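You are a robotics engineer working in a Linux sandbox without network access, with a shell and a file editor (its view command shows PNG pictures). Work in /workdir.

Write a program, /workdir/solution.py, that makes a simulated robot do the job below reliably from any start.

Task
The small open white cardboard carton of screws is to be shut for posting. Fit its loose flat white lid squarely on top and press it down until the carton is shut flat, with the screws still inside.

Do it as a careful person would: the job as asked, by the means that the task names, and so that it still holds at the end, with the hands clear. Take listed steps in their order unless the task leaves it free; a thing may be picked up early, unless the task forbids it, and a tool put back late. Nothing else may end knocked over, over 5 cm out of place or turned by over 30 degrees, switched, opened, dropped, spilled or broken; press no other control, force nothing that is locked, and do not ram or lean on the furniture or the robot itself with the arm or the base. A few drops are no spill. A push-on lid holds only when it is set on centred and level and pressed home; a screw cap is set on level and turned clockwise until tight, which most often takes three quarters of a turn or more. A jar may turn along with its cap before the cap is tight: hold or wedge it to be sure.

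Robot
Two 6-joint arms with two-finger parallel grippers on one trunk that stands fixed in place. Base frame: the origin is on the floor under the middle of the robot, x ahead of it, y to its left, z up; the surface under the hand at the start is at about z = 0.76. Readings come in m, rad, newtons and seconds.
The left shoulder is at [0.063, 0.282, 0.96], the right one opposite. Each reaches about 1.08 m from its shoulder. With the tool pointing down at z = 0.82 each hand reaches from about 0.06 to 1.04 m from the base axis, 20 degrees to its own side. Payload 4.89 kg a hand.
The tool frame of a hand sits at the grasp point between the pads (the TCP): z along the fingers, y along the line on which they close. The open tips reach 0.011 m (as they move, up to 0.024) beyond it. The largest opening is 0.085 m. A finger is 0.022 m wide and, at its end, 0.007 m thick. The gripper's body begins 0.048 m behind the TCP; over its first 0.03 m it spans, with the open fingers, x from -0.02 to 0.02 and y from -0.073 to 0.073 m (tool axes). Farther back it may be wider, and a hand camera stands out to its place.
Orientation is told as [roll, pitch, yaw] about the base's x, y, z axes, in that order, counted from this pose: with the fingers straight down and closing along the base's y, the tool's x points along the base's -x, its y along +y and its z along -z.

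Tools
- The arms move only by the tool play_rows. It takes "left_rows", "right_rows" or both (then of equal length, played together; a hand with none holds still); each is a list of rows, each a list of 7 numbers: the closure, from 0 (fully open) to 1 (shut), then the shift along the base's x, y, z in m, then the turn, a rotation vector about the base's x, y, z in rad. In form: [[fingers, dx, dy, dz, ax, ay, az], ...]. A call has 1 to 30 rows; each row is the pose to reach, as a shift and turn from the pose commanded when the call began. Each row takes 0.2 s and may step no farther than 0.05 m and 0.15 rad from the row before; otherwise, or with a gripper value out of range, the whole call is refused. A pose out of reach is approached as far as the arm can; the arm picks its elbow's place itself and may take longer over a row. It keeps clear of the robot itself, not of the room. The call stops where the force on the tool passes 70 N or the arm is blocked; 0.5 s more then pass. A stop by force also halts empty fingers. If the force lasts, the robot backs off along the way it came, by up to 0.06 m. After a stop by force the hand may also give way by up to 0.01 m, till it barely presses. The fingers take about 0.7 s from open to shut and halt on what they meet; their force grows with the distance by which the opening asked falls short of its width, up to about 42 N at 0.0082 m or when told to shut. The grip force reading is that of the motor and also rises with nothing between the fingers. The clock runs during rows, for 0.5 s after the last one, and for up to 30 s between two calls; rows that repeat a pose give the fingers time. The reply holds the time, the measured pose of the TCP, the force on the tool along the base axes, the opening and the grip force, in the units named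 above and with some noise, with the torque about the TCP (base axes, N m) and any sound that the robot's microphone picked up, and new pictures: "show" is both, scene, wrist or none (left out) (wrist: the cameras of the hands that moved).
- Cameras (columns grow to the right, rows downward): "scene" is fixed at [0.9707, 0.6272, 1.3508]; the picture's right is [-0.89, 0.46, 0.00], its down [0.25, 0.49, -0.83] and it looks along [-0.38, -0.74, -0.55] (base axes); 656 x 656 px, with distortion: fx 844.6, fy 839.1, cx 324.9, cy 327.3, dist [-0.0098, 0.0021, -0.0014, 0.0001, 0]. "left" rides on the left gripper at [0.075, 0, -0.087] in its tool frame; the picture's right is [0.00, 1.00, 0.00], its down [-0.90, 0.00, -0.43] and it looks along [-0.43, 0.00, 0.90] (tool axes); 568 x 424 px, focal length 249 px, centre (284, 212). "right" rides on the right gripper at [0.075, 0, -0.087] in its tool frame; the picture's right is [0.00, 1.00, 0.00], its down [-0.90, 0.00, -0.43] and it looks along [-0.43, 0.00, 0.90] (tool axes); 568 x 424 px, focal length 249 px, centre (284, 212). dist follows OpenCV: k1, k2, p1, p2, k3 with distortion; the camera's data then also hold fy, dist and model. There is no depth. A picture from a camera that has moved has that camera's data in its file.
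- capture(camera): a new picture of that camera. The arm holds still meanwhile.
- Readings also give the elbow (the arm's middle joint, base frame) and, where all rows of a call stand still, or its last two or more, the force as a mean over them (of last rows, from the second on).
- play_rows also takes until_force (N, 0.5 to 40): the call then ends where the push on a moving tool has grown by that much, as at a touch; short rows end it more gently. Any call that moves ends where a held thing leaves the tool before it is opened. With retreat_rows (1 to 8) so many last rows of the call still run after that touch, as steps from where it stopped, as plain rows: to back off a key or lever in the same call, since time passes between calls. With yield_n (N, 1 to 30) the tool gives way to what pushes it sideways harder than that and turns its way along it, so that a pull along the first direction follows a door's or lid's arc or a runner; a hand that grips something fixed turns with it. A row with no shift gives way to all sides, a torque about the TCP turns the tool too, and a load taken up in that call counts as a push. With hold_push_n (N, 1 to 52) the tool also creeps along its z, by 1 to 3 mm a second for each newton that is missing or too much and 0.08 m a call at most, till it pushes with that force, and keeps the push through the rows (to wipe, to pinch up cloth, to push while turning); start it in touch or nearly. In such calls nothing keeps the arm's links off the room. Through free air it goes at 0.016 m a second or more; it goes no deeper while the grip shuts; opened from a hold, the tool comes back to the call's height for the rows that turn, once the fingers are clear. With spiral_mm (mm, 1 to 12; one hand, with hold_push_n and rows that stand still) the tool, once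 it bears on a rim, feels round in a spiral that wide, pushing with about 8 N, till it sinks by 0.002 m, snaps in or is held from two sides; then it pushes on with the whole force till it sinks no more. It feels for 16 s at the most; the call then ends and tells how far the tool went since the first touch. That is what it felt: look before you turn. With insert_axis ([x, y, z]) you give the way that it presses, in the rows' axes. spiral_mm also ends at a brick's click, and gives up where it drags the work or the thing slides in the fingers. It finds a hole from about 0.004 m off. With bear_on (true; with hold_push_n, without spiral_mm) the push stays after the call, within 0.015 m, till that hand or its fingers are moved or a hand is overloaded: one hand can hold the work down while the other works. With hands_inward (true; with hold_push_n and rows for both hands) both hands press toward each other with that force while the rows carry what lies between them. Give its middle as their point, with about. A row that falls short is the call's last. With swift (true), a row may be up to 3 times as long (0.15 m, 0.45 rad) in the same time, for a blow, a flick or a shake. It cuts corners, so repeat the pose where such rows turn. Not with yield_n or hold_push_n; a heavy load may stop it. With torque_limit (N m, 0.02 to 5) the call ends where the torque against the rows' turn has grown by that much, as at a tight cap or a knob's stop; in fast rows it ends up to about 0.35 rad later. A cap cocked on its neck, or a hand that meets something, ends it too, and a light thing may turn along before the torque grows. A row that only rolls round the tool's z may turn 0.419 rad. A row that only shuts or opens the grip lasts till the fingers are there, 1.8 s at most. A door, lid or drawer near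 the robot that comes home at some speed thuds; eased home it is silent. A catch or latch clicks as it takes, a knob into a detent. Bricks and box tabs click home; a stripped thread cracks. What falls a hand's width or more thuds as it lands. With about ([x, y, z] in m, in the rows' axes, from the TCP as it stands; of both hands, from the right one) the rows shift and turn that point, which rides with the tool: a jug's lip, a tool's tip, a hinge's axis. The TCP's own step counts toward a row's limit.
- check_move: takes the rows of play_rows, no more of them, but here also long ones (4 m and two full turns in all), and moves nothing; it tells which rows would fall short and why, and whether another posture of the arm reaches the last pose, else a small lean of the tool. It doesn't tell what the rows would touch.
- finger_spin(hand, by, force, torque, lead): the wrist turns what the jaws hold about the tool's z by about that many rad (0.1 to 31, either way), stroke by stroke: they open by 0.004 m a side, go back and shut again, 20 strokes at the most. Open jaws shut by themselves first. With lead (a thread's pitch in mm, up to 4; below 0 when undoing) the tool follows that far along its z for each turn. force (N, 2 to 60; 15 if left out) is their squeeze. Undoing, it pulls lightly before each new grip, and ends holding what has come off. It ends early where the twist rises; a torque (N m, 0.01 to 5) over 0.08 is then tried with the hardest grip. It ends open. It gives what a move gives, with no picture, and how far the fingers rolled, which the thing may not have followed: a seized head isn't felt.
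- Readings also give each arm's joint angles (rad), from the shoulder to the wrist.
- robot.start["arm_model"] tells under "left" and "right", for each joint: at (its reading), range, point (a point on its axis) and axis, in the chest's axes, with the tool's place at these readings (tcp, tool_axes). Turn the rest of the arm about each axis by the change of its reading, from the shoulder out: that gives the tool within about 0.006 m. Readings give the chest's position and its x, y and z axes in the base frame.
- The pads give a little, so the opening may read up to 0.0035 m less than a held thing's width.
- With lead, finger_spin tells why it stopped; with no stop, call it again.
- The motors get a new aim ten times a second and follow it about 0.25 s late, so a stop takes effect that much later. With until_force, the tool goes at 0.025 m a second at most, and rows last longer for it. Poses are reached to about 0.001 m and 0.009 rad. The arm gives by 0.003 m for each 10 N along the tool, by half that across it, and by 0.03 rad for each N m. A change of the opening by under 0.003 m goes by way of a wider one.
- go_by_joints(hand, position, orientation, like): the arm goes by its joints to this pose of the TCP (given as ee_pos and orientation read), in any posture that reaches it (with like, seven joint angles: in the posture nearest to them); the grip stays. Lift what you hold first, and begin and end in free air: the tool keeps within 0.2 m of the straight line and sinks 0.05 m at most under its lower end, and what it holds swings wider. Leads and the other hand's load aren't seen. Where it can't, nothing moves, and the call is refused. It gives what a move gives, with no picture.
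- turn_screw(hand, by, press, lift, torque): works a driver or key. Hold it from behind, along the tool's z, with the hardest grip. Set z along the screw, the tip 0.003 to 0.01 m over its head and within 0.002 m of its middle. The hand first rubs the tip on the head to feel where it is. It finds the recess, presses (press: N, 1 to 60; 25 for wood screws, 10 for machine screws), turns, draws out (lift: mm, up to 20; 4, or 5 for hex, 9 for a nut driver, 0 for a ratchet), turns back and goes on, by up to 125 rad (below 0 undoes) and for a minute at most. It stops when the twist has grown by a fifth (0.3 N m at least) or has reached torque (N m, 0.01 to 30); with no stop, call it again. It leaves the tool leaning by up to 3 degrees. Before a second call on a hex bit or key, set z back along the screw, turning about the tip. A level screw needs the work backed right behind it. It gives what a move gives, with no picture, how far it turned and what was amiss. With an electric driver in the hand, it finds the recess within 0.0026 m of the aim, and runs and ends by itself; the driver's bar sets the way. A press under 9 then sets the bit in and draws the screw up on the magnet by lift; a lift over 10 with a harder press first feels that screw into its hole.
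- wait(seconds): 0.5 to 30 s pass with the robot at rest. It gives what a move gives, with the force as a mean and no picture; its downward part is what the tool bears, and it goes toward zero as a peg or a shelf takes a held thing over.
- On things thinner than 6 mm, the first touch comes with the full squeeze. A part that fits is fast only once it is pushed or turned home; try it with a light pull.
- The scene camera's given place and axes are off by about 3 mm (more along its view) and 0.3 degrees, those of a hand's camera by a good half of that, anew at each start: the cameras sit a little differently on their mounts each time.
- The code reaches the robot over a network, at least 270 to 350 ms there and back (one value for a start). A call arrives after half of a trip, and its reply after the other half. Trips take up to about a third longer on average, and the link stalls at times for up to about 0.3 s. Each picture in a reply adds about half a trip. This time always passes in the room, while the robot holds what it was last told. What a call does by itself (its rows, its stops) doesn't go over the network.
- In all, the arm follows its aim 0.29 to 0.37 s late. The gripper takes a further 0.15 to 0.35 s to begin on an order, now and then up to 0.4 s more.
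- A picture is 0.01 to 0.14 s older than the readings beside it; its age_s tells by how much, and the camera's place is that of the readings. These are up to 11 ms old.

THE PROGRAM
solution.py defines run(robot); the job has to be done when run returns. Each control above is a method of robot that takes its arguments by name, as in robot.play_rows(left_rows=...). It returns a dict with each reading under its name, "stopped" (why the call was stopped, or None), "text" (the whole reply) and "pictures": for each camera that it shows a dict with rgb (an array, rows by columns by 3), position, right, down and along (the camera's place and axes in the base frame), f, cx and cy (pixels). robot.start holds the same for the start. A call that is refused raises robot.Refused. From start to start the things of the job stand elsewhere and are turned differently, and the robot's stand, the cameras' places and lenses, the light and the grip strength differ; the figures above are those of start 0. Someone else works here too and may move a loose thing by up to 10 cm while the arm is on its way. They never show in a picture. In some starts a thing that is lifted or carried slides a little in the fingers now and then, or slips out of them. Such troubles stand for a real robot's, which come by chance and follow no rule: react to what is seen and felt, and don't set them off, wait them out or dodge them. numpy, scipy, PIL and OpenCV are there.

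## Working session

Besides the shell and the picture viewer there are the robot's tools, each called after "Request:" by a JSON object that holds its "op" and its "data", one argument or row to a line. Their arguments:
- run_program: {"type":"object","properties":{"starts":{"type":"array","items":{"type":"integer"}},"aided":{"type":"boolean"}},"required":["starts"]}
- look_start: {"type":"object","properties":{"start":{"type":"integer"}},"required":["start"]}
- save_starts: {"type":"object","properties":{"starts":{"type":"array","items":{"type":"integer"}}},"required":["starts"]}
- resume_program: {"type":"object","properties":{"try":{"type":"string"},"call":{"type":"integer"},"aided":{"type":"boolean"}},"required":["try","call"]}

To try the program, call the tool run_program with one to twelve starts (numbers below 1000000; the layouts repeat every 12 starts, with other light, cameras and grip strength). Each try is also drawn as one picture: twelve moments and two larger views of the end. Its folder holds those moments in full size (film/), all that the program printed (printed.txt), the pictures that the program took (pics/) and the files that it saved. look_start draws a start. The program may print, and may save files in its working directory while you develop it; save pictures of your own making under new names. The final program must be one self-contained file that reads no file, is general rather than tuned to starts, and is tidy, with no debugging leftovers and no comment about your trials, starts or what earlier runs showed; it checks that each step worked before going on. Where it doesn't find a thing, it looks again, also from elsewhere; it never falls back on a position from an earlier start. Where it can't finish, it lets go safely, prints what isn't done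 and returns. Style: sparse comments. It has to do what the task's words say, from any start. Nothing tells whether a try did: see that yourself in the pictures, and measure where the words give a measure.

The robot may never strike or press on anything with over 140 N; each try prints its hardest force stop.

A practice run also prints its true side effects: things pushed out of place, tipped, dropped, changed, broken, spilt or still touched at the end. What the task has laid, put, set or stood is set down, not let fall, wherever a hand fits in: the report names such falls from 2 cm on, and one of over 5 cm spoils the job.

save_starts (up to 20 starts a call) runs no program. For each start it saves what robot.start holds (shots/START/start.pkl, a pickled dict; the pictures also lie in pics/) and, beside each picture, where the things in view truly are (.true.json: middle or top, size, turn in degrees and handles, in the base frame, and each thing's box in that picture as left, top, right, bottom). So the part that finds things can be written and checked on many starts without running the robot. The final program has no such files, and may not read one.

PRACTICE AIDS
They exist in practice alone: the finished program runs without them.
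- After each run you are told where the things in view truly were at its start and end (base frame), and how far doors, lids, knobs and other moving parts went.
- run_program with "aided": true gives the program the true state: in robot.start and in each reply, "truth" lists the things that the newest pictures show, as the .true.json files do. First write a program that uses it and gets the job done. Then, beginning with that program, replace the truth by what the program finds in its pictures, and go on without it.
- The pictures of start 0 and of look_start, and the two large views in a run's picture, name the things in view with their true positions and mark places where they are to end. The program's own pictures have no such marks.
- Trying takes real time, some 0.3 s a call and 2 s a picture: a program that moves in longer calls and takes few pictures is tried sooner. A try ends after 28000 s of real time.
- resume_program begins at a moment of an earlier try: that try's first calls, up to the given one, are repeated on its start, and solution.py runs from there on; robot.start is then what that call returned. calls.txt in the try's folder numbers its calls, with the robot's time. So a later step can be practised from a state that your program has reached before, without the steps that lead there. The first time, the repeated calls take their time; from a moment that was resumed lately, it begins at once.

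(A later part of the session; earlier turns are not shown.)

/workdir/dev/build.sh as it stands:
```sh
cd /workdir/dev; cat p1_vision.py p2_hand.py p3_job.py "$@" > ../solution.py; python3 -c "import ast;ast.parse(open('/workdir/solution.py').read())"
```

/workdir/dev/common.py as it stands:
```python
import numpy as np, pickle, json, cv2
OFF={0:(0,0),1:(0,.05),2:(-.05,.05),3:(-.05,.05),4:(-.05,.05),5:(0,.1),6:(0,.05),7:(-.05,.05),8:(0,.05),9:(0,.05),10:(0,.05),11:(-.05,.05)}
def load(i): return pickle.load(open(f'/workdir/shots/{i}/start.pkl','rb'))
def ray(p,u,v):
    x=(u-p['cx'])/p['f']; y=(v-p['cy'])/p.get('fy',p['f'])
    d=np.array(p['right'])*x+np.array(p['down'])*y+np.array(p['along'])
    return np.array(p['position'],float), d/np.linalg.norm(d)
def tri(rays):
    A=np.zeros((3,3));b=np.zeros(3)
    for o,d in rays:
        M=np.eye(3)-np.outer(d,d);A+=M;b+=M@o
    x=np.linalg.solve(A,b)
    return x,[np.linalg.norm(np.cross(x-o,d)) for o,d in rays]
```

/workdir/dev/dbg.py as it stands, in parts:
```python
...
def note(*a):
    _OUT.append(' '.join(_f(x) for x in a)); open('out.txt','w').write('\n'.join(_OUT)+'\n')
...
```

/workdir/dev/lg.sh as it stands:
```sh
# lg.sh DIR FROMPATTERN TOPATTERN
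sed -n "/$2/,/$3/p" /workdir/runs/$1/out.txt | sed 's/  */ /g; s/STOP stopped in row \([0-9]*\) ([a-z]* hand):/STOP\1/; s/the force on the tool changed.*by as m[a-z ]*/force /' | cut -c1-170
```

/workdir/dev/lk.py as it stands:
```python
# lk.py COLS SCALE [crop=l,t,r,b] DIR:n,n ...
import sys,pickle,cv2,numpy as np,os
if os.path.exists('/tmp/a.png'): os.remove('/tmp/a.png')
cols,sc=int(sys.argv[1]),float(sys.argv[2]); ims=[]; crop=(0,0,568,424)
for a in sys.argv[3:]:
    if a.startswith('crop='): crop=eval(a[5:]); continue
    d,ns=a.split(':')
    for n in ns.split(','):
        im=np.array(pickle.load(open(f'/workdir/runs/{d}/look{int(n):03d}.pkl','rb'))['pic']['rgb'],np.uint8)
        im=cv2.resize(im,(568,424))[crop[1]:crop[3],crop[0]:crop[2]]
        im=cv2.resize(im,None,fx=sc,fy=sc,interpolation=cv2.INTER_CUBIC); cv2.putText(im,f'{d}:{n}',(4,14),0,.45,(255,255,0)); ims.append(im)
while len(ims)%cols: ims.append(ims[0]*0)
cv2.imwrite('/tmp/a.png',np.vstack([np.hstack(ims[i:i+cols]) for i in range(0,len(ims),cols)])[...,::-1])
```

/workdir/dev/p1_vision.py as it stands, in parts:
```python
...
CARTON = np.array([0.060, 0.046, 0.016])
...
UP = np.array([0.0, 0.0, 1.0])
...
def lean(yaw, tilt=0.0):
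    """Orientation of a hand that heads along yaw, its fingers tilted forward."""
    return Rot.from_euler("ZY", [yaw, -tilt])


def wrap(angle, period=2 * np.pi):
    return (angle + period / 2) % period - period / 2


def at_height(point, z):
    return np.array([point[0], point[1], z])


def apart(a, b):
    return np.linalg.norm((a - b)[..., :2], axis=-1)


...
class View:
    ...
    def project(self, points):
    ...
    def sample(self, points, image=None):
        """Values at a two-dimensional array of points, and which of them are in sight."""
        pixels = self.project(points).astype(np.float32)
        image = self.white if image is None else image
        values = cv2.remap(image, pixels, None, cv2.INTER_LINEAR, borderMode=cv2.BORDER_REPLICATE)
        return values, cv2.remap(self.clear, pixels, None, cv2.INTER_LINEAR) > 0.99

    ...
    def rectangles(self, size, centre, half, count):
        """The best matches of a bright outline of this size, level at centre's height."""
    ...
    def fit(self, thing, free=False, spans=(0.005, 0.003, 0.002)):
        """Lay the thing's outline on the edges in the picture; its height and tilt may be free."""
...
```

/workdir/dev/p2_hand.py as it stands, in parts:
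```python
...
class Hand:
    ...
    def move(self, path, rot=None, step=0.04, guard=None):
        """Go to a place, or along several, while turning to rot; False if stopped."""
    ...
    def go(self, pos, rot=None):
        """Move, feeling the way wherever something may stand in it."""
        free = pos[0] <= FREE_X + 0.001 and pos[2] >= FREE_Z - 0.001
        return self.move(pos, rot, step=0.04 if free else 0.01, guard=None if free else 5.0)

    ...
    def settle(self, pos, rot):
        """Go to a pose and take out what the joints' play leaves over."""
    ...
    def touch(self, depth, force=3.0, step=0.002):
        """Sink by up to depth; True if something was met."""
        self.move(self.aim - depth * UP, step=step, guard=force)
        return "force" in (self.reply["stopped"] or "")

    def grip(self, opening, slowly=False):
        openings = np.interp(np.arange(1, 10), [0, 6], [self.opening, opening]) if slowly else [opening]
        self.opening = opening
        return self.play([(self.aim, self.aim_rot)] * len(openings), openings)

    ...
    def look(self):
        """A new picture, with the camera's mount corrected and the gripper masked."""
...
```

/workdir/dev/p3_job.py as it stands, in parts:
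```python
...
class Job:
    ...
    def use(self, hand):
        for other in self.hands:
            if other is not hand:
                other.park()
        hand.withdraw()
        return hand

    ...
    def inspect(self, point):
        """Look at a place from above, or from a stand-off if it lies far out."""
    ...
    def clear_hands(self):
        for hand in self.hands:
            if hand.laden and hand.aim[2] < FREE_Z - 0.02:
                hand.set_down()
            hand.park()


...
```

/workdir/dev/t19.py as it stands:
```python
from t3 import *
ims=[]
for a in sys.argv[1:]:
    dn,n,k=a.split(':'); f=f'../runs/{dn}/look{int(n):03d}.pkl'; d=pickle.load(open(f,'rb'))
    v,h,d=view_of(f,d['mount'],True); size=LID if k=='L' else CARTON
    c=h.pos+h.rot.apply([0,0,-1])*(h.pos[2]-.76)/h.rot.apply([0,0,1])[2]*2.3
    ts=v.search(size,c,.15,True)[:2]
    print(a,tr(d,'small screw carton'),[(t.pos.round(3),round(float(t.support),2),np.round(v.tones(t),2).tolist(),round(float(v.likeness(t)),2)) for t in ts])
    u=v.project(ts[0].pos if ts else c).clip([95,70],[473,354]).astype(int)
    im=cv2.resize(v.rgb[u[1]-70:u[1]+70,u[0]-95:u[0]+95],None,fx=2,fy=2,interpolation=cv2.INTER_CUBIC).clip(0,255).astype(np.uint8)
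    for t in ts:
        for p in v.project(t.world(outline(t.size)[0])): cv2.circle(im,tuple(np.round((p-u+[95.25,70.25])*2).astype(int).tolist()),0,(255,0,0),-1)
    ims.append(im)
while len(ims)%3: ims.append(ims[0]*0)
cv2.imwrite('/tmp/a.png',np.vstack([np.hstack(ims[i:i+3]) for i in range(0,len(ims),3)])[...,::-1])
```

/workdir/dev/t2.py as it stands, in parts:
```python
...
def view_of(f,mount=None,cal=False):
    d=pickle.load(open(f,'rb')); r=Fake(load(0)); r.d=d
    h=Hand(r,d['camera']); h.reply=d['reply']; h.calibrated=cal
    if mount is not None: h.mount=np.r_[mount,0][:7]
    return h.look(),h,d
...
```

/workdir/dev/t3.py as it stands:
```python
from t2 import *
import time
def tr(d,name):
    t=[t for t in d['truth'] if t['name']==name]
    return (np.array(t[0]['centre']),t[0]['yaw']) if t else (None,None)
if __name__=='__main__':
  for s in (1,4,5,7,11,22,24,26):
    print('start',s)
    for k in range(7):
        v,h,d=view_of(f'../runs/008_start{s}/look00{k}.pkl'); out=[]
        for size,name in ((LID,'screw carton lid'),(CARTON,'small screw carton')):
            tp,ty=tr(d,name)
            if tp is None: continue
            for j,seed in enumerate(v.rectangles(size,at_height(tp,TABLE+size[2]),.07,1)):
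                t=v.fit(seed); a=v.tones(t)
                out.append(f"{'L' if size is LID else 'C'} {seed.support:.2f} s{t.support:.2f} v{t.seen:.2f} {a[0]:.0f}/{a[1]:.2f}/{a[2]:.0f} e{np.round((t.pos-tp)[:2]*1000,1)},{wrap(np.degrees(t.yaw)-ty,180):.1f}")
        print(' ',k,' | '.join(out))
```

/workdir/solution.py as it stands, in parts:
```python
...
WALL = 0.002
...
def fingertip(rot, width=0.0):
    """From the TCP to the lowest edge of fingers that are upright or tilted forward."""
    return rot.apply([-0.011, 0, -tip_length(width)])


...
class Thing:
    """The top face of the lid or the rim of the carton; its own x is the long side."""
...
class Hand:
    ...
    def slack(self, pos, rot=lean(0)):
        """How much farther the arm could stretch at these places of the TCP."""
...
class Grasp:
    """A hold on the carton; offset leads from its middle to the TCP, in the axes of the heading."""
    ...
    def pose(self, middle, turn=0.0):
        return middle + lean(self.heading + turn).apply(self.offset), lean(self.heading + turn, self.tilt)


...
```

```bash
cd /workdir/dev; cat > t21.py <<'E'
from t3 import *
for f in '012_start6/look032 017_start125/look046 017_start125/look063 014_start3/look246 014_start3/look371'.split():
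    f=f'../runs/{f}.pkl'; d=pickle.load(open(f,'rb')); v,h,d=view_of(f,d['mount'],True); cp,cy=tr(d,'small screw carton')
    print(f,(cp-v.eye).round(3),cy)
    for s in v.rectangles(CARTON,at_height(cp,.776),.1,5):
        if apart(s.pos,cp)<.02 and abs(wrap(np.degrees(s.yaw)-cy,180))<30:
            print('  seed',((s.pos-cp)[:2]*1000).round(),round(s.support,2),[(((t.pos-cp)[:2]*1000).round().tolist(),round(float(t.support),2)) for t in (v.fit(s),v.fit(s,False,(.008,.005,.003,.002)),v.fit(s,False,(.012,.005,.003,.002)))])
E
python3 t21.py;  python3 t19.py 012_start6:32:C 017_start125:46:C 014_start3:246:C >/dev/null
```

```text
../runs/012_start6/look032.pkl [ 0.037  0.16  -0.199] 97.0
  seed [-1. -1.] 1.0 [([-0.0, -1.0], 1.0), ([-0.0, -1.0], 1.0), ([-0.0, -1.0], 1.0)]
../runs/017_start125/look046.pkl [-0.012  0.161 -0.2  ] 106.0
  seed [ 1. -1.] 0.83 [([-0.0, -0.0], 1.0), ([-0.0, -0.0], 1.0), ([-0.0, -0.0], 1.0)]
../runs/017_start125/look063.pkl [-0.013  0.161 -0.199] 106.0
  seed [-1. -1.] 0.81 [([-0.0, -0.0], 1.0), ([-0.0, -0.0], 1.0), ([-0.0, -0.0], 1.0)]
../runs/014_start3/look246.pkl [ 0.022 -0.177 -0.198] -141.0
  seed [0. 3.] 0.91 [([0.0, 1.0], 1.0), ([0.0, 1.0], 1.0), ([0.0, 1.0], 1.0)]
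../runs/014_start3/look371.pkl [ 0.099 -0.086 -0.197] -141.0
  seed [-3.  0.] 0.92 [([-1.0, 0.0], 1.0), ([-1.0, 0.0], 1.0), ([-1.0, 0.0], 1.0)]
```

View /tmp/a.png

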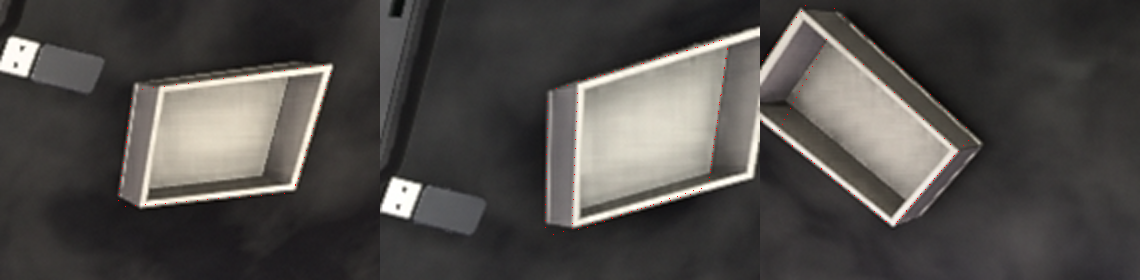

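```bash
cd /workdir/dev; python3 - <<'E'
import pickle,glob
for d in ['017_start120','017_start123','017_start126','017_start121','014_start3']:
    S={}
    for f in sorted(glob.glob(f'../runs/{d}/look*.pkl')):
        for t in pickle.load(open(f,'rb'))['truth'] or []:
            if 'screw' in t['name'] and 'lid' not in t['name'] and 'small' not in t['name'] and 'caddy' not in t['name'] and 'driver' not in t['name']: S.setdefault((t['name'],tuple(t['centre'])),[]).append(int(f[-7:-4]))
    print(d,[(k,v[0],v[-1]) for k,v in S.items()][:14])
E
python3 lk.py 3 1.6 crop=170,130,410,320 017_start120:15 017_start123:15 017_start122:15
```

```text
017_start120 []
017_start123 []
017_start126 []
017_start121 []
014_start3 []
```

View /tmp/a.png

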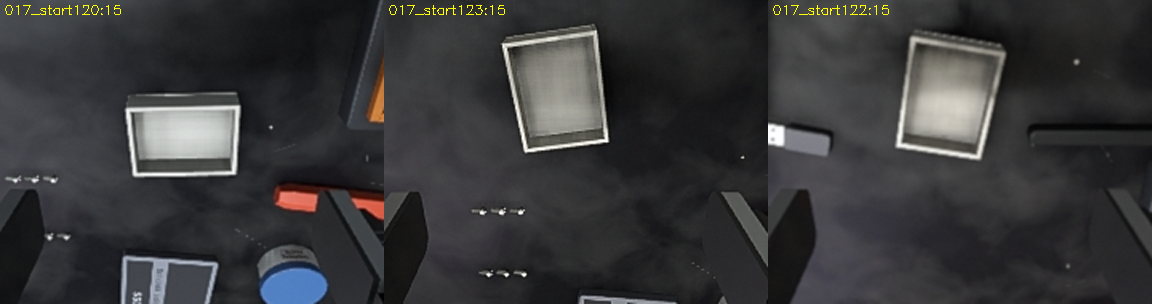

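```bash
cd /workdir; grep -rhoi '"name": *"[^"]*screw[^"]*"' shots start0 runs --include=*.json | sort | uniq -c; grep -rl "carton screw" runs/*/*.txt | head; ls runs/014_start3 | grep -v look; python3 - <<'E'
import pickle,glob,collections
c=collections.Counter()
for f in glob.glob('/workdir/runs/01[247]_*/look*.pkl'):
    for t in pickle.load(open(f,'rb'))['truth'] or []: c[t['name']]+=1
print(sorted(c))
E
```

```text
     15 "name": "cross screwdriver"
      9 "name": "screw carton lid"
     60 "name": "small screw carton"
calls.txt
film
film.png
out.txt
pics
printed.txt
solution.py
['ashtray collar', 'audio lead socket', 'battery lock slider', 'blue memory bundle', 'blue patch lead', 'blue power board', 'board holder', 'caddy screw', 'card reader', 'clear memory tray', 'computer mouse', 'cross screwdriver', 'cup ashtray', 'cut data cable', 'data cable plug', 'drive caddy', 'dust brush', 'first network plug', 'first network plug latch', 'green memory bundle', 'iron cord', 'iron heat dial', 'iron stand', 'laptop', 'laptop battery', 'laptop fan wheel', 'laptop lid', 'memory module', 'monitor', 'monitor panel', 'mouse main button', 'mouse menu button', 'mouse wheel', 'pad enter key', 'paste pot lid', 'paste spreader', 'rechargeable cell', 'rosin box', 'rosin box lid', 'screw carton lid', 'second network plug', 'short audio lead', 'small screw', 'small screw carton', 'solder reel', 'soldering iron', 'soldering station', 'soldering station switch', 'solid state drive', 'stylus', 'thermal paste pot']
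```

View /workdir/runs/017_start127/film.png

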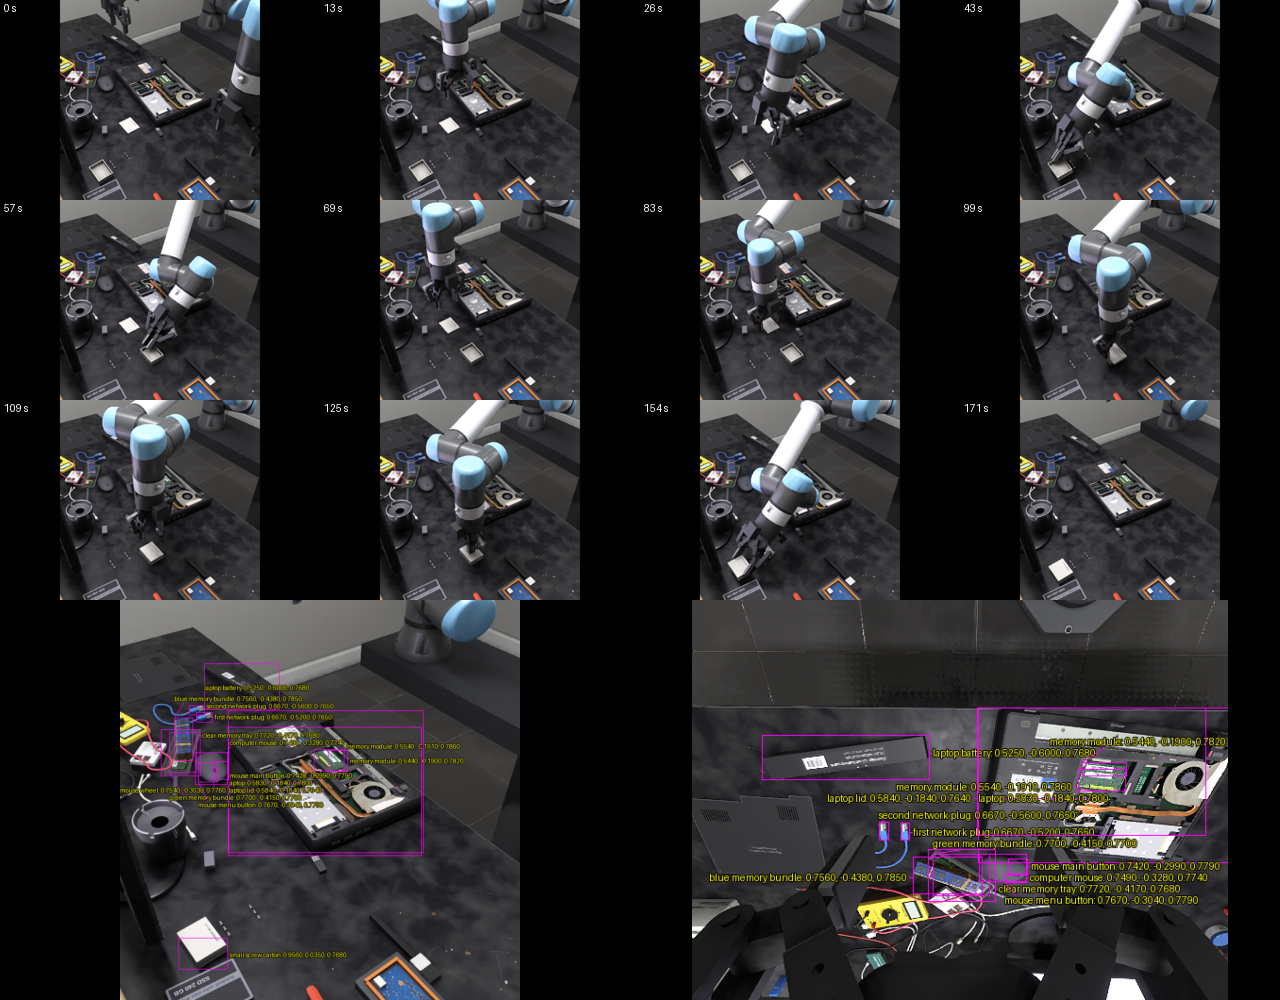

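```bash
cd /workdir/dev; cat > t22.py <<'E'
from t3 import *
ims=[]
def add(dn,n,p=None):
    f=f'../runs/{dn}/look{int(n):03d}.pkl'; d=pickle.load(open(f,'rb')); v,h,d=view_of(f,d['mount'],True)
    cp,cy=tr(d,'small screw carton'); c=np.array([*p,.76]) if p else cp
    u=v.project(c).clip([70,55],[498,369]).astype(int)
    im=cv2.resize(v.rgb[u[1]-55:u[1]+55,u[0]-70:u[0]+70],None,fx=2,fy=2,interpolation=cv2.INTER_CUBIC).clip(0,255).astype(np.uint8)
    cv2.putText(im,f'{dn}:{n}',(3,12),0,.4,(255,255,0)); ims.append(im)
def best(dn,p,lo,hi=9999):
    r=[]
    for f in sorted(glob.glob(f'../runs/{dn}/look*.pkl')):
        d=pickle.load(open(f,'rb'))
        if d['camera']=='right' and lo<=d['call']<=hi:
            cp,_=tr(d,'small screw carton')
            if cp is not None and apart(cp,np.array([*p,0]))<.07: continue
            v,h,d=view_of(f,d['mount'],True)
            if v.sample(np.array([[[*p,.76]]]))[1].all(): r.append((np.linalg.norm(v.eye-[*p,.76]),d['call']))
    add(dn,min(r)[1],p)
add('014_start3',15); add('014_start3',290); add('014_start3',334); best('014_start3',(.782,.068),220,400)
best('014_start3',(.765,.018),220,400); best('016_start2',(.70,.095),425); best('017_start126',(.871,.114),25); best('017_start127',(.956,.036),25)
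cv2.imwrite('/tmp/a.png',np.vstack([np.hstack(ims[i:i+4]) for i in range(0,len(ims),4)])[...,::-1])
E
python3 t22.py; python3 - <<'E'
import pickle,glob,collections
for d in ['014_start3','017_start126','017_start127']:
  c=collections.Counter()
  for f in glob.glob(f'/workdir/runs/{d}/look*.pkl'):
    for t in pickle.load(open(f,'rb'))['truth'] or []:
        if t['name']=='small screw': c[(tuple(t['centre']),tuple(t['size']))]+=1
  print(d,dict(c))
E
```

```text
014_start3 {((0.864, 0.017, 0.762), (0.008, 0.006, 0.005)): 52, ((0.864, 0.029, 0.762), (0.008, 0.006, 0.005)): 52, ((0.864, 0.041, 0.762), (0.008, 0.006, 0.005)): 51, ((0.847, 0.013, 0.762), (0.008, 0.006, 0.005)): 21, ((0.865, 0.029, 0.762), (0.008, 0.006, 0.005)): 31, ((0.865, 0.042, 0.762), (0.008, 0.006, 0.005)): 31, ((0.916, 0.017, 0.762), (0.008, 0.006, 0.005)): 18, ((0.916, 0.029, 0.762), (0.008, 0.006, 0.005)): 17, ((0.916, 0.041, 0.762), (0.008, 0.006, 0.005)): 16, ((0.846, 0.013, 0.762), (0.008, 0.006, 0.005)): 2, ((0.852, 0.013, 0.762), (0.008, 0.006, 0.005)): 3, ((0.862, 0.015, 0.762), (0.008, 0.006, 0.005)): 4, ((0.866, 0.018, 0.762), (0.008, 0.006, 0.005)): 3, ((0.858, 0.013, 0.762), (0.008, 0.006, 0.005)): 3}
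017_start126 {((0.914, 0.041, 0.762), (0.008, 0.006, 0.005)): 15, ((0.914, 0.029, 0.762), (0.008, 0.006, 0.005)): 15, ((0.914, 0.017, 0.762), (0.008, 0.006, 0.005)): 16, ((0.966, 0.041, 0.762), (0.008, 0.006, 0.005)): 10, ((0.966, 0.029, 0.762), (0.008, 0.006, 0.005)): 15, ((0.966, 0.017, 0.762), (0.008, 0.006, 0.005)): 15}
017_start127 {((0.864, 0.041, 0.762), (0.008, 0.006, 0.005)): 15, ((0.864, 0.029, 0.762), (0.008, 0.006, 0.005)): 15, ((0.864, 0.017, 0.762), (0.008, 0.006, 0.005)): 16, ((0.916, 0.041, 0.762), (0.008, 0.006, 0.005)): 10, ((0.916, 0.029, 0.762), (0.008, 0.006, 0.005)): 15, ((0.916, 0.017, 0.762), (0.008, 0.006, 0.005)): 15}
```

View /tmp/a.png

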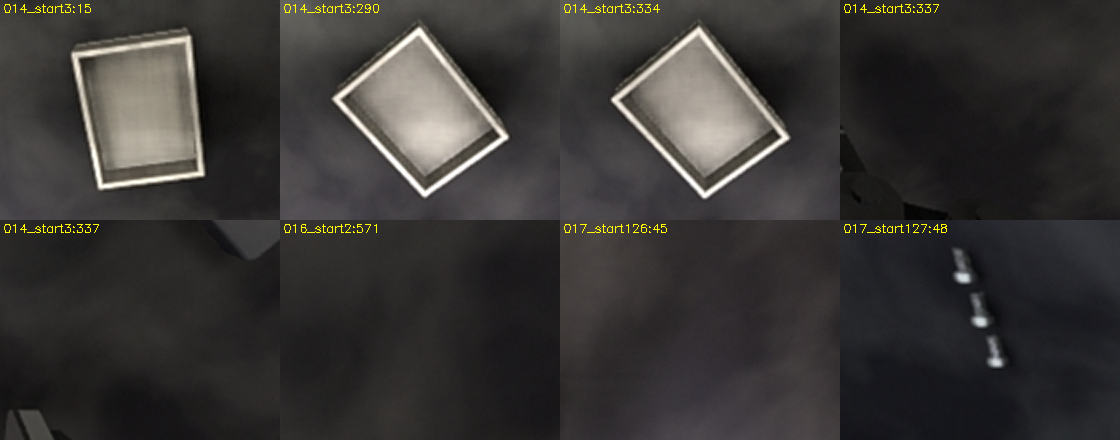

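```bash
cd /workdir/dev; cat > e_screw.py <<'E'

def _run(robot):
    job=Job(robot); h=job.use(job.worker)
    s=np.array([.864,.017,.762]); c=np.array([.782,.068,.776])
    job.inspect(s-[.03,0,0]); h.opening=.016; r=lean(np.pi/2)
    h.go(at_height(s-[.01,0,0],.88),r); h.go(at_height(s,.80)); h.settle(at_height(s,.80),r); h.touch(.025); h.move(h.aim+.0008*UP); h.grip(.002)
    h.move(h.aim+.025*UP,step=.005); h.look(); h.move(at_height(c,h.aim[2]),step=.01); h.touch(.025); h.grip(.016)
    job.inspect(c); job.clear_hands()
E
bash build.sh dbg.py e_screw.py
```

```text
(no output)
```

Request:
{"op": "run_program", "data": {
  "starts": [123],
  "aided": true
}}

```text
start 123: the program ran to its end; ended at 45 s after 18 calls; force stops 0; side effects: none; picture: runs/018_start123/film.png
truly, at the start (base frame, m): small screw carton middle [0.782, 0.068, 0.768], turned -172.0 degrees; memory module middle [0.554, -0.191, 0.786], turned -96.0 degrees; laptop middle [0.583, -0.184, 0.78], turned -96.0 degrees; memory module middle [0.544, -0.19, 0.782], turned -96.0 degrees; laptop lid middle [0.584, -0.184, 0.764], turned to -0.0 degrees (shut 0.0, open 130.0); dust brush middle [0.724, 0.208, 0.765], turned 90.0 degrees; battery lock slider middle [0.509, -0.031, 0.791], slid to 0.0 (shut 0.0, open 0.003); drive caddy middle [0.667, -0.094, 0.785], turned -96.0 degrees; mouse main button middle [0.742, -0.299, 0.779], slid to -0.0 (shut 0.0, open 0.001); laptop fan wheel middle [0.549, -0.055, 0.785], turned to 0.0 degrees (shut 0.0, open 360.0); blue power board middle [0.78, 0.27, 0.779], turned -90.0 degrees; board holder middle [0.78, 0.27, 0.77], turned -90.0 degrees; computer mouse middle [0.749, -0.328, 0.774], turned -102.0 degrees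; mouse menu button middle [0.767, -0.304, 0.779], slid to -0.0 (shut 0.0, open 0.001); card reader middle [0.726, 0.01, 0.764], turned 77.0 degrees; blue memory bundle middle [0.756, -0.439, 0.785], turned -114.0 degrees
truly, at the end (base frame, m): small screw carton middle [0.781, 0.068, 0.768], turned -172.0 degrees; laptop battery middle [0.525, -0.6, 0.768], turned -82.0 degrees; first network plug middle [0.667, -0.52, 0.765], turned -90.0 degrees; memory module middle [0.554, -0.191, 0.786], turned -96.0 degrees; memory module middle [0.544, -0.19, 0.782], turned -96.0 degrees; laptop middle [0.583, -0.184, 0.78], turned -96.0 degrees; second network plug middle [0.667, -0.56, 0.765], turned -90.0 degrees; blue memory bundle middle [0.756, -0.439, 0.785], turned -114.0 degrees; laptop lid middle [0.584, -0.184, 0.764], turned to -0.0 degrees (shut 0.0, open 130.0); mouse main button middle [0.742, -0.299, 0.779], slid to -0.0 (shut 0.0, open 0.001); computer mouse middle [0.749, -0.328, 0.774], turned -102.0 degrees; green memory bundle middle [0.77, -0.415, 0.77], turned -126.0 degrees; clear memory tray middle [0.772, -0.417, 0.768], turned -126.0 degrees; mouse menu button middle [0.767, -0.304, 0.779], slid to -0.0 (shut 0.0, open 0.001); blue patch lead middle [0.726, -0.577, 0.763]; rechargeable cell middle [0.766, 0.514, 0.767], turned -82.0 degrees
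truly, parts that move: laptop lid turns from 0 (shut) to 130 (open) degrees: -0 at the start, -0 to -0 on the way, -0 at the end; battery lock slider slides from 0 (shut) to 3 (open) mm: 0 at the start, 0 to 0 on the way, 0 at the end; mouse main button slides from 0 (shut) to 1 (open) mm: -0 at the start, -0 to -0 on the way, -0 at the end; laptop fan wheel turns from 0 (shut) to 360 (open) degrees: 0 at the start, 0 to 0 on the way, 0 at the end; mouse menu button slides from 0 (shut) to 1 (open) mm: -0 at the start, -0 to -0 on the way, -0 at the end; caddy screw turns from 0 (shut) to 720 (open) degrees: 0 at the start, 0 to 0 on the way, 0 at the end
```

View /workdir/start0/pics/000_scene.png

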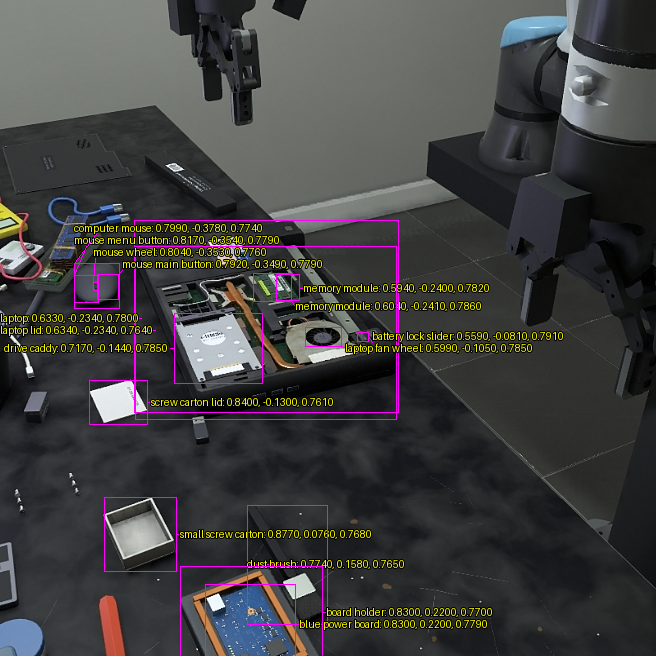

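```bash
cd /workdir/dev; sed 's/  */ /g' ../runs/018_start123/out.txt | cut -c1-140; python3 - <<'E'
import pickle,glob
for f in sorted(glob.glob('/workdir/runs/018_start123/look*.pkl')):
    print(f[-7:-4],[(t['centre'],t['yaw']) for t in pickle.load(open(f,'rb'))['truth'] if t['name']=='small screw'])
E
```

```text
 1 t2 l [0.4989 0.4195 1.0503] [-0.1 0. 0. ] w 0.0853 g 0.0 F (0.0 0.0 -0.6) 
 2 t6 r [0.8336 0.0179 0.8798] [0. 0.1 0. ] w 0.0854 g 0.1 F (0.2 0.2 -0.8) 
 3 look right C[0.782, 0.068, 0.768]y-172.0 L[0.79, -0.08, 0.761]y-90.0
 4 t10 r [0.854 0.0175 0.8803] [ 0. -0.1 90. ] w 0.0162 g 0.1 F (-0.4 0.4 0.6) 
 5 t15 r [0.864 0.0173 0.8004] [ 0. -0.1 90. ] w 0.0162 g 0.0 F (0.0 0.3 -0.3) 
 6 t16 r [0.8639 0.0173 0.8005] [ 0. -0.1 90. ] w 0.0162 g 0.1 F (-0.5 0.4 0.3) 
 7 t19 r [0.8638 0.0172 0.7841] [ 0. -0.1 90. ] w 0.0162 g 0.1 F (0.2 -0.4 1.3) STOP stopped in row 11 (right hand): the force on the tool c
 8 t20 r [0.8639 0.0171 0.7853] [ 0. -0.1 90. ] w 0.0162 g 0.0 F (0.2 -0.5 -0.4) 
 9 t22 r [0.8638 0.0179 0.7886] [-0.1 -0.3 90. ] w 0.0019 g 0.1 F (0.0 0.5 6.7) 
 10 t24 r [0.8638 0.0175 0.81 ] [ 0. -0.1 90. ] w 0.0019 g 0.1 F (0.1 0.3 -0.5) 
 11 look right C[0.782, 0.068, 0.768]y-172.0 L[0.79, -0.08, 0.761]y-90.0
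 12 t28 r [0.782 0.0678 0.8097] [ 0. -0.1 90. ] w 0.0019 g 0.1 F (0.0 -0.3 -0.6) 
 13 t32 r [0.782 0.0683 0.7858] [ 0. -0.1 90. ] w 0.0001 g 0.9 F (0.2 -0.3 1.3) 
 14 t34 r [0.7821 0.0682 0.786 ] [ 0. -0.1 90. ] w 0.0158 g 0.1 F (0.5 -0.3 3.1) 
 15 t36 r [0.7811 0.0678 0.8801] [ 0. -0.1 90. ] w 0.0158 g 0.0 F (-0.2 -0.1 -0.1) 
 16 t40 r [0.7821 0.0685 0.8799] [-0.1 -0.1 -0.3] w 0.0852 g 0.0 F (0.1 0.9 0.1) 
 17 look right C[0.781, 0.068, 0.768]y-172.0 L[0.79, -0.08, 0.761]y-90.0
 18 t45 r [ 0.5 -0.4199 1.0498] [ 0. 0.1 -0.2] w 0.0852 g 0.1 F (0.3 0.0 0.2) 
003 [([0.864, 0.017, 0.762], -90.0), ([0.864, 0.029, 0.762], -90.0), ([0.864, 0.041, 0.762], -90.0)]
011 [([0.866, 0.016, 0.762], -95.0), ([0.864, 0.029, 0.762], -90.0), ([0.864, 0.041, 0.762], -90.0), ([0.916, 0.017, 0.762], -90.0), ([0.916, 0.029, 0.762], -90.0), ([0.916, 0.041, 0.762], -90.0)]
017 [([0.864, 0.041, 0.762], -90.0), ([0.864, 0.029, 0.762], -90.0), ([0.866, 0.016, 0.762], -95.0)]
```

```bash
cd /workdir/dev; cat > e_screw.py <<'E'

def _run(robot):
    job=Job(robot); h=job.use(job.worker)
    s=np.array([.864,.017,.762]); c=np.array([.782,.068,.776]); r=lean(np.pi/2)
    job.inspect(s-[.03,0,0]); h.opening=.014
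    h.go(at_height(s-[.01,0,0],.88),r)
    def screws():
        h.look(); L=[np.array(t['centre']) for t in robot.truth if t['name']=='small screw']; note('screws',L); return L
    for dy,dz in ((-.004,-.002),(-.004,-.005),(-.007,-.001),(0,-.003)):
        p=at_height(s+[0,dy,0],.80); h.opening=.014
        h.go(p); h.settle(p,r); h.touch(.025); h.move(h.aim+dz*UP); h.grip(0.0,slowly=True)
        h.move(at_height(h.aim,.81),step=.005)
        L=screws()
        if h.laden: break
        s=min(L,key=lambda q:apart(q,s))
    h.move(at_height(c,h.aim[2]),step=.01); h.touch(.025); h.grip(.016)
    job.inspect(c); screws(); job.clear_hands()
E
bash build.sh dbg.py e_screw.py
```

```text
(no output)
```

Request:
{"op": "run_program", "data": {
  "starts": [123],
  "aided": true
}}

```text
start 123: the program ran to its end; ended at 48 s after 19 calls; force stops 0; side effects: carton screw was pushed out of place; picture: runs/019_start123/film.png
truly, at the start (base frame, m): small screw carton middle [0.782, 0.068, 0.768], turned -172.0 degrees; memory module middle [0.554, -0.191, 0.786], turned -96.0 degrees; laptop middle [0.583, -0.184, 0.78], turned -96.0 degrees; memory module middle [0.544, -0.19, 0.782], turned -96.0 degrees; laptop lid middle [0.584, -0.184, 0.764], turned to -0.0 degrees (shut 0.0, open 130.0); dust brush middle [0.724, 0.208, 0.765], turned 90.0 degrees; battery lock slider middle [0.509, -0.031, 0.791], slid to 0.0 (shut 0.0, open 0.003); drive caddy middle [0.667, -0.094, 0.785], turned -96.0 degrees; mouse main button middle [0.742, -0.299, 0.779], slid to -0.0 (shut 0.0, open 0.001); laptop fan wheel middle [0.549, -0.055, 0.785], turned to 0.0 degrees (shut 0.0, open 360.0); blue power board middle [0.78, 0.27, 0.779], turned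 -90.0 degrees; board holder middle [0.78, 0.27, 0.77], turned -90.0 degrees; computer mouse middle [0.749, -0.328, 0.774], turned -102.0 degrees; mouse menu button middle [0.767, -0.304, 0.779], slid to -0.0 (shut 0.0, open 0.001); card reader middle [0.726, 0.01, 0.764], turned 77.0 degrees; blue memory bundle middle [0.756, -0.439, 0.785], turned -114.0 degrees
truly, at the end (base frame, m): small screw carton middle [0.781, 0.068, 0.768], turned -172.0 degrees; laptop battery middle [0.525, -0.6, 0.768], turned -82.0 degrees; first network plug middle [0.667, -0.52, 0.765], turned -90.0 degrees; memory module middle [0.554, -0.191, 0.786], turned -96.0 degrees; memory module middle [0.544, -0.19, 0.782], turned -96.0 degrees; laptop middle [0.583, -0.184, 0.78], turned -96.0 degrees; second network plug middle [0.667, -0.56, 0.765], turned -90.0 degrees; blue memory bundle middle [0.756, -0.439, 0.785], turned -114.0 degrees; laptop lid middle [0.584, -0.184, 0.764], turned to -0.0 degrees (shut 0.0, open 130.0); mouse main button middle [0.742, -0.299, 0.779], slid to -0.0 (shut 0.0, open 0.001); computer mouse middle [0.749, -0.328, 0.774], turned -102.0 degrees; green memory bundle middle [0.77, -0.415, 0.77], turned -126.0 degrees; clear memory tray middle [0.772, -0.417, 0.768], turned -126.0 degrees; mouse menu button middle [0.767, -0.304, 0.779], slid to -0.0 (shut 0.0, open 0.001); blue patch lead middle [0.726, -0.577, 0.763]; rechargeable cell middle [0.766, 0.514, 0.767], turned -82.0 degrees
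truly, parts that move: laptop lid turns from 0 (shut) to 130 (open) degrees: -0 at the start, -0 to -0 on the way, -0 at the end; battery lock slider slides from 0 (shut) to 3 (open) mm: 0 at the start, 0 to 0 on the way, 0 at the end; mouse main button slides from 0 (shut) to 1 (open) mm: -0 at the start, -0 to -0 on the way, -0 at the end; laptop fan wheel turns from 0 (shut) to 360 (open) degrees: 0 at the start, 0 to 0 on the way, 0 at the end; mouse menu button slides from 0 (shut) to 1 (open) mm: -0 at the start, -0 to -0 on the way, -0 at the end; caddy screw turns from 0 (shut) to 720 (open) degrees: 0 at the start, 0 to 0 on the way, 0 at the end
```

```bash
cd /workdir/dev; grep 'screws' ../runs/019_start123/out.txt | cut -c1-220; ls ../runs/019_start123/look*; python3 lk.py 1 1.6 crop=170,130,410,360 019_start123:18
```

```text
screws ([0.863 0.016 0.788] [0.864 0.029 0.762] [0.864 0.041 0.762] [0.916 0.017 0.762] [0.916 0.029 0.762] [0.916 0.041 0.762])
screws ([0.78  0.07  0.764] [0.864 0.041 0.762] [0.864 0.029 0.762])
../runs/019_start123/look003.pkl
../runs/019_start123/look011.pkl
../runs/019_start123/look017.pkl
../runs/019_start123/look018.pkl
```

View /tmp/a.png

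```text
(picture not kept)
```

```bash
cd /workdir/dev; bash build.sh; cat > t23.py <<'E'
exec(open('../solution.py').read())
from common import load
class Fake:
    def __init__(s): s.start=load(1)
job=Job(Fake())
for c in [(1.095,-.037,-7),(1.08,.02,-3),(1.11,-.03,0),(1.06,0,60),(1.07,.05,90)]:
    top=Thing(CARTON,np.array([c[0],c[1],.776]),lean(np.radians(c[2]))); out=[]
    for side,bite,depth in ((1,None,.0095),(1,None,.006),(0,.004,.0095),(0,.001,.012)):
        best=[]
        for hand,q,s,tilt in product(job.hands,range(4),(side,-side),np.radians([45,48])):
            length,across=top.size[q%2],top.size[1-q%2]; width=WALL if s else across
            edge=[(bite or .007+depth*np.tan(tilt))-length/2,s*(across-WALL)/2,-depth]
            g=Grasp(hand,wrap(top.yaw+q*np.pi/2),tilt,edge-fingertip(lean(0,tilt),width),width)
            pos,rot=g.pose(top.pos)
            if abs(g.heading)<1: best.append((round(float(hand.slack(pos,rot)),4),round(float(hand.slack(pos+.02*UP,rot)),4),hand.side))
        out.append(max(best))
    print(c,out)
E
python3 t23.py; bash lg.sh 012_start1 '^> fetch' '^< fetch' | head -16 | cut -c1-130
```

```text
(1.095, -0.037, -7) [(-0.0233, -0.0216, 'right'), (-0.0196, -0.018, 'right'), (-0.0249, -0.0232, 'right'), (-0.0226, -0.0209, 'right')]
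(1.08, 0.02, -3) [(-0.0066, -0.0049, 'left'), (-0.0026, -0.0009, 'left'), (-0.0037, -0.002, 'left'), (-0.0012, 0.0006, 'left')]
(1.11, -0.03, 0) [(-0.0328, -0.0311, 'right'), (-0.0288, -0.0272, 'right'), (-0.0309, -0.0292, 'right'), (-0.0284, -0.0266, 'right')]
(1.06, 0, 60) [(0.0046, 0.0063, 'left'), (0.0088, 0.0105, 'left'), (0.0105, 0.0123, 'left'), (0.0132, 0.0151, 'left')]
(1.07, 0.05, 90) [(0.0083, 0.0101, 'left'), (0.0123, 0.014, 'left'), (0.0057, 0.0076, 'left'), (0.0082, 0.0101, 'left')]
> fetch
> shift <C 1.0360,0.0274 r0.0 y-2.5 t0.0 s0.89 v1.00> G(left h-2 t48 [-0.023 0.022 0.015] w0.002) [0.83 0.03 0.776] 0.0431
 26 t49 r [ 0.5003 -0.4194 1.0512] [0.2 0. 0. ] w 0.0852 g 0.1 F (0.1 0.2 0.2) 
 27 t53 l [0.8708 0.0544 0.8785] [ 0.1 -47.9 -2.4] w 0.0176 g 0.1 F (-0.3 0.4 0.6) 
 28 t56 l [0.9169 0.0552 0.8803] [ 0.2 -47.9 -2.4] w 0.0176 g 0.1 F (0.8 -0.7 0.2) 
 29 t62 l [1.0132 0.05 0.8087] [ 0.2 -47.9 -2.4] w 0.0176 g 0.1 F (-0.1 0.2 -0.9) 
 30 t64 l [1.0145 0.0514 0.7911] [ 0.2 -47.9 -2.4] w 0.0176 g 0.0 F (-0.1 0.1 -0.7) 
 31 t66 l [1.0145 0.0513 0.7912] [ 0.1 -47.9 -2.4] w 0.0002 g 17.2 F (0.4 -0.4 0.1) 
 32 t68 l [1.0145 0.0513 0.7911] [ 0.1 -47.9 -2.4] w 0.0139 g 0.0 F (0.3 0.1 0.4) 
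< shift <C 1.0363,0.0284 r0.0 y-2.5 t0.0 s0.89 v1.00>
< fetch None
```

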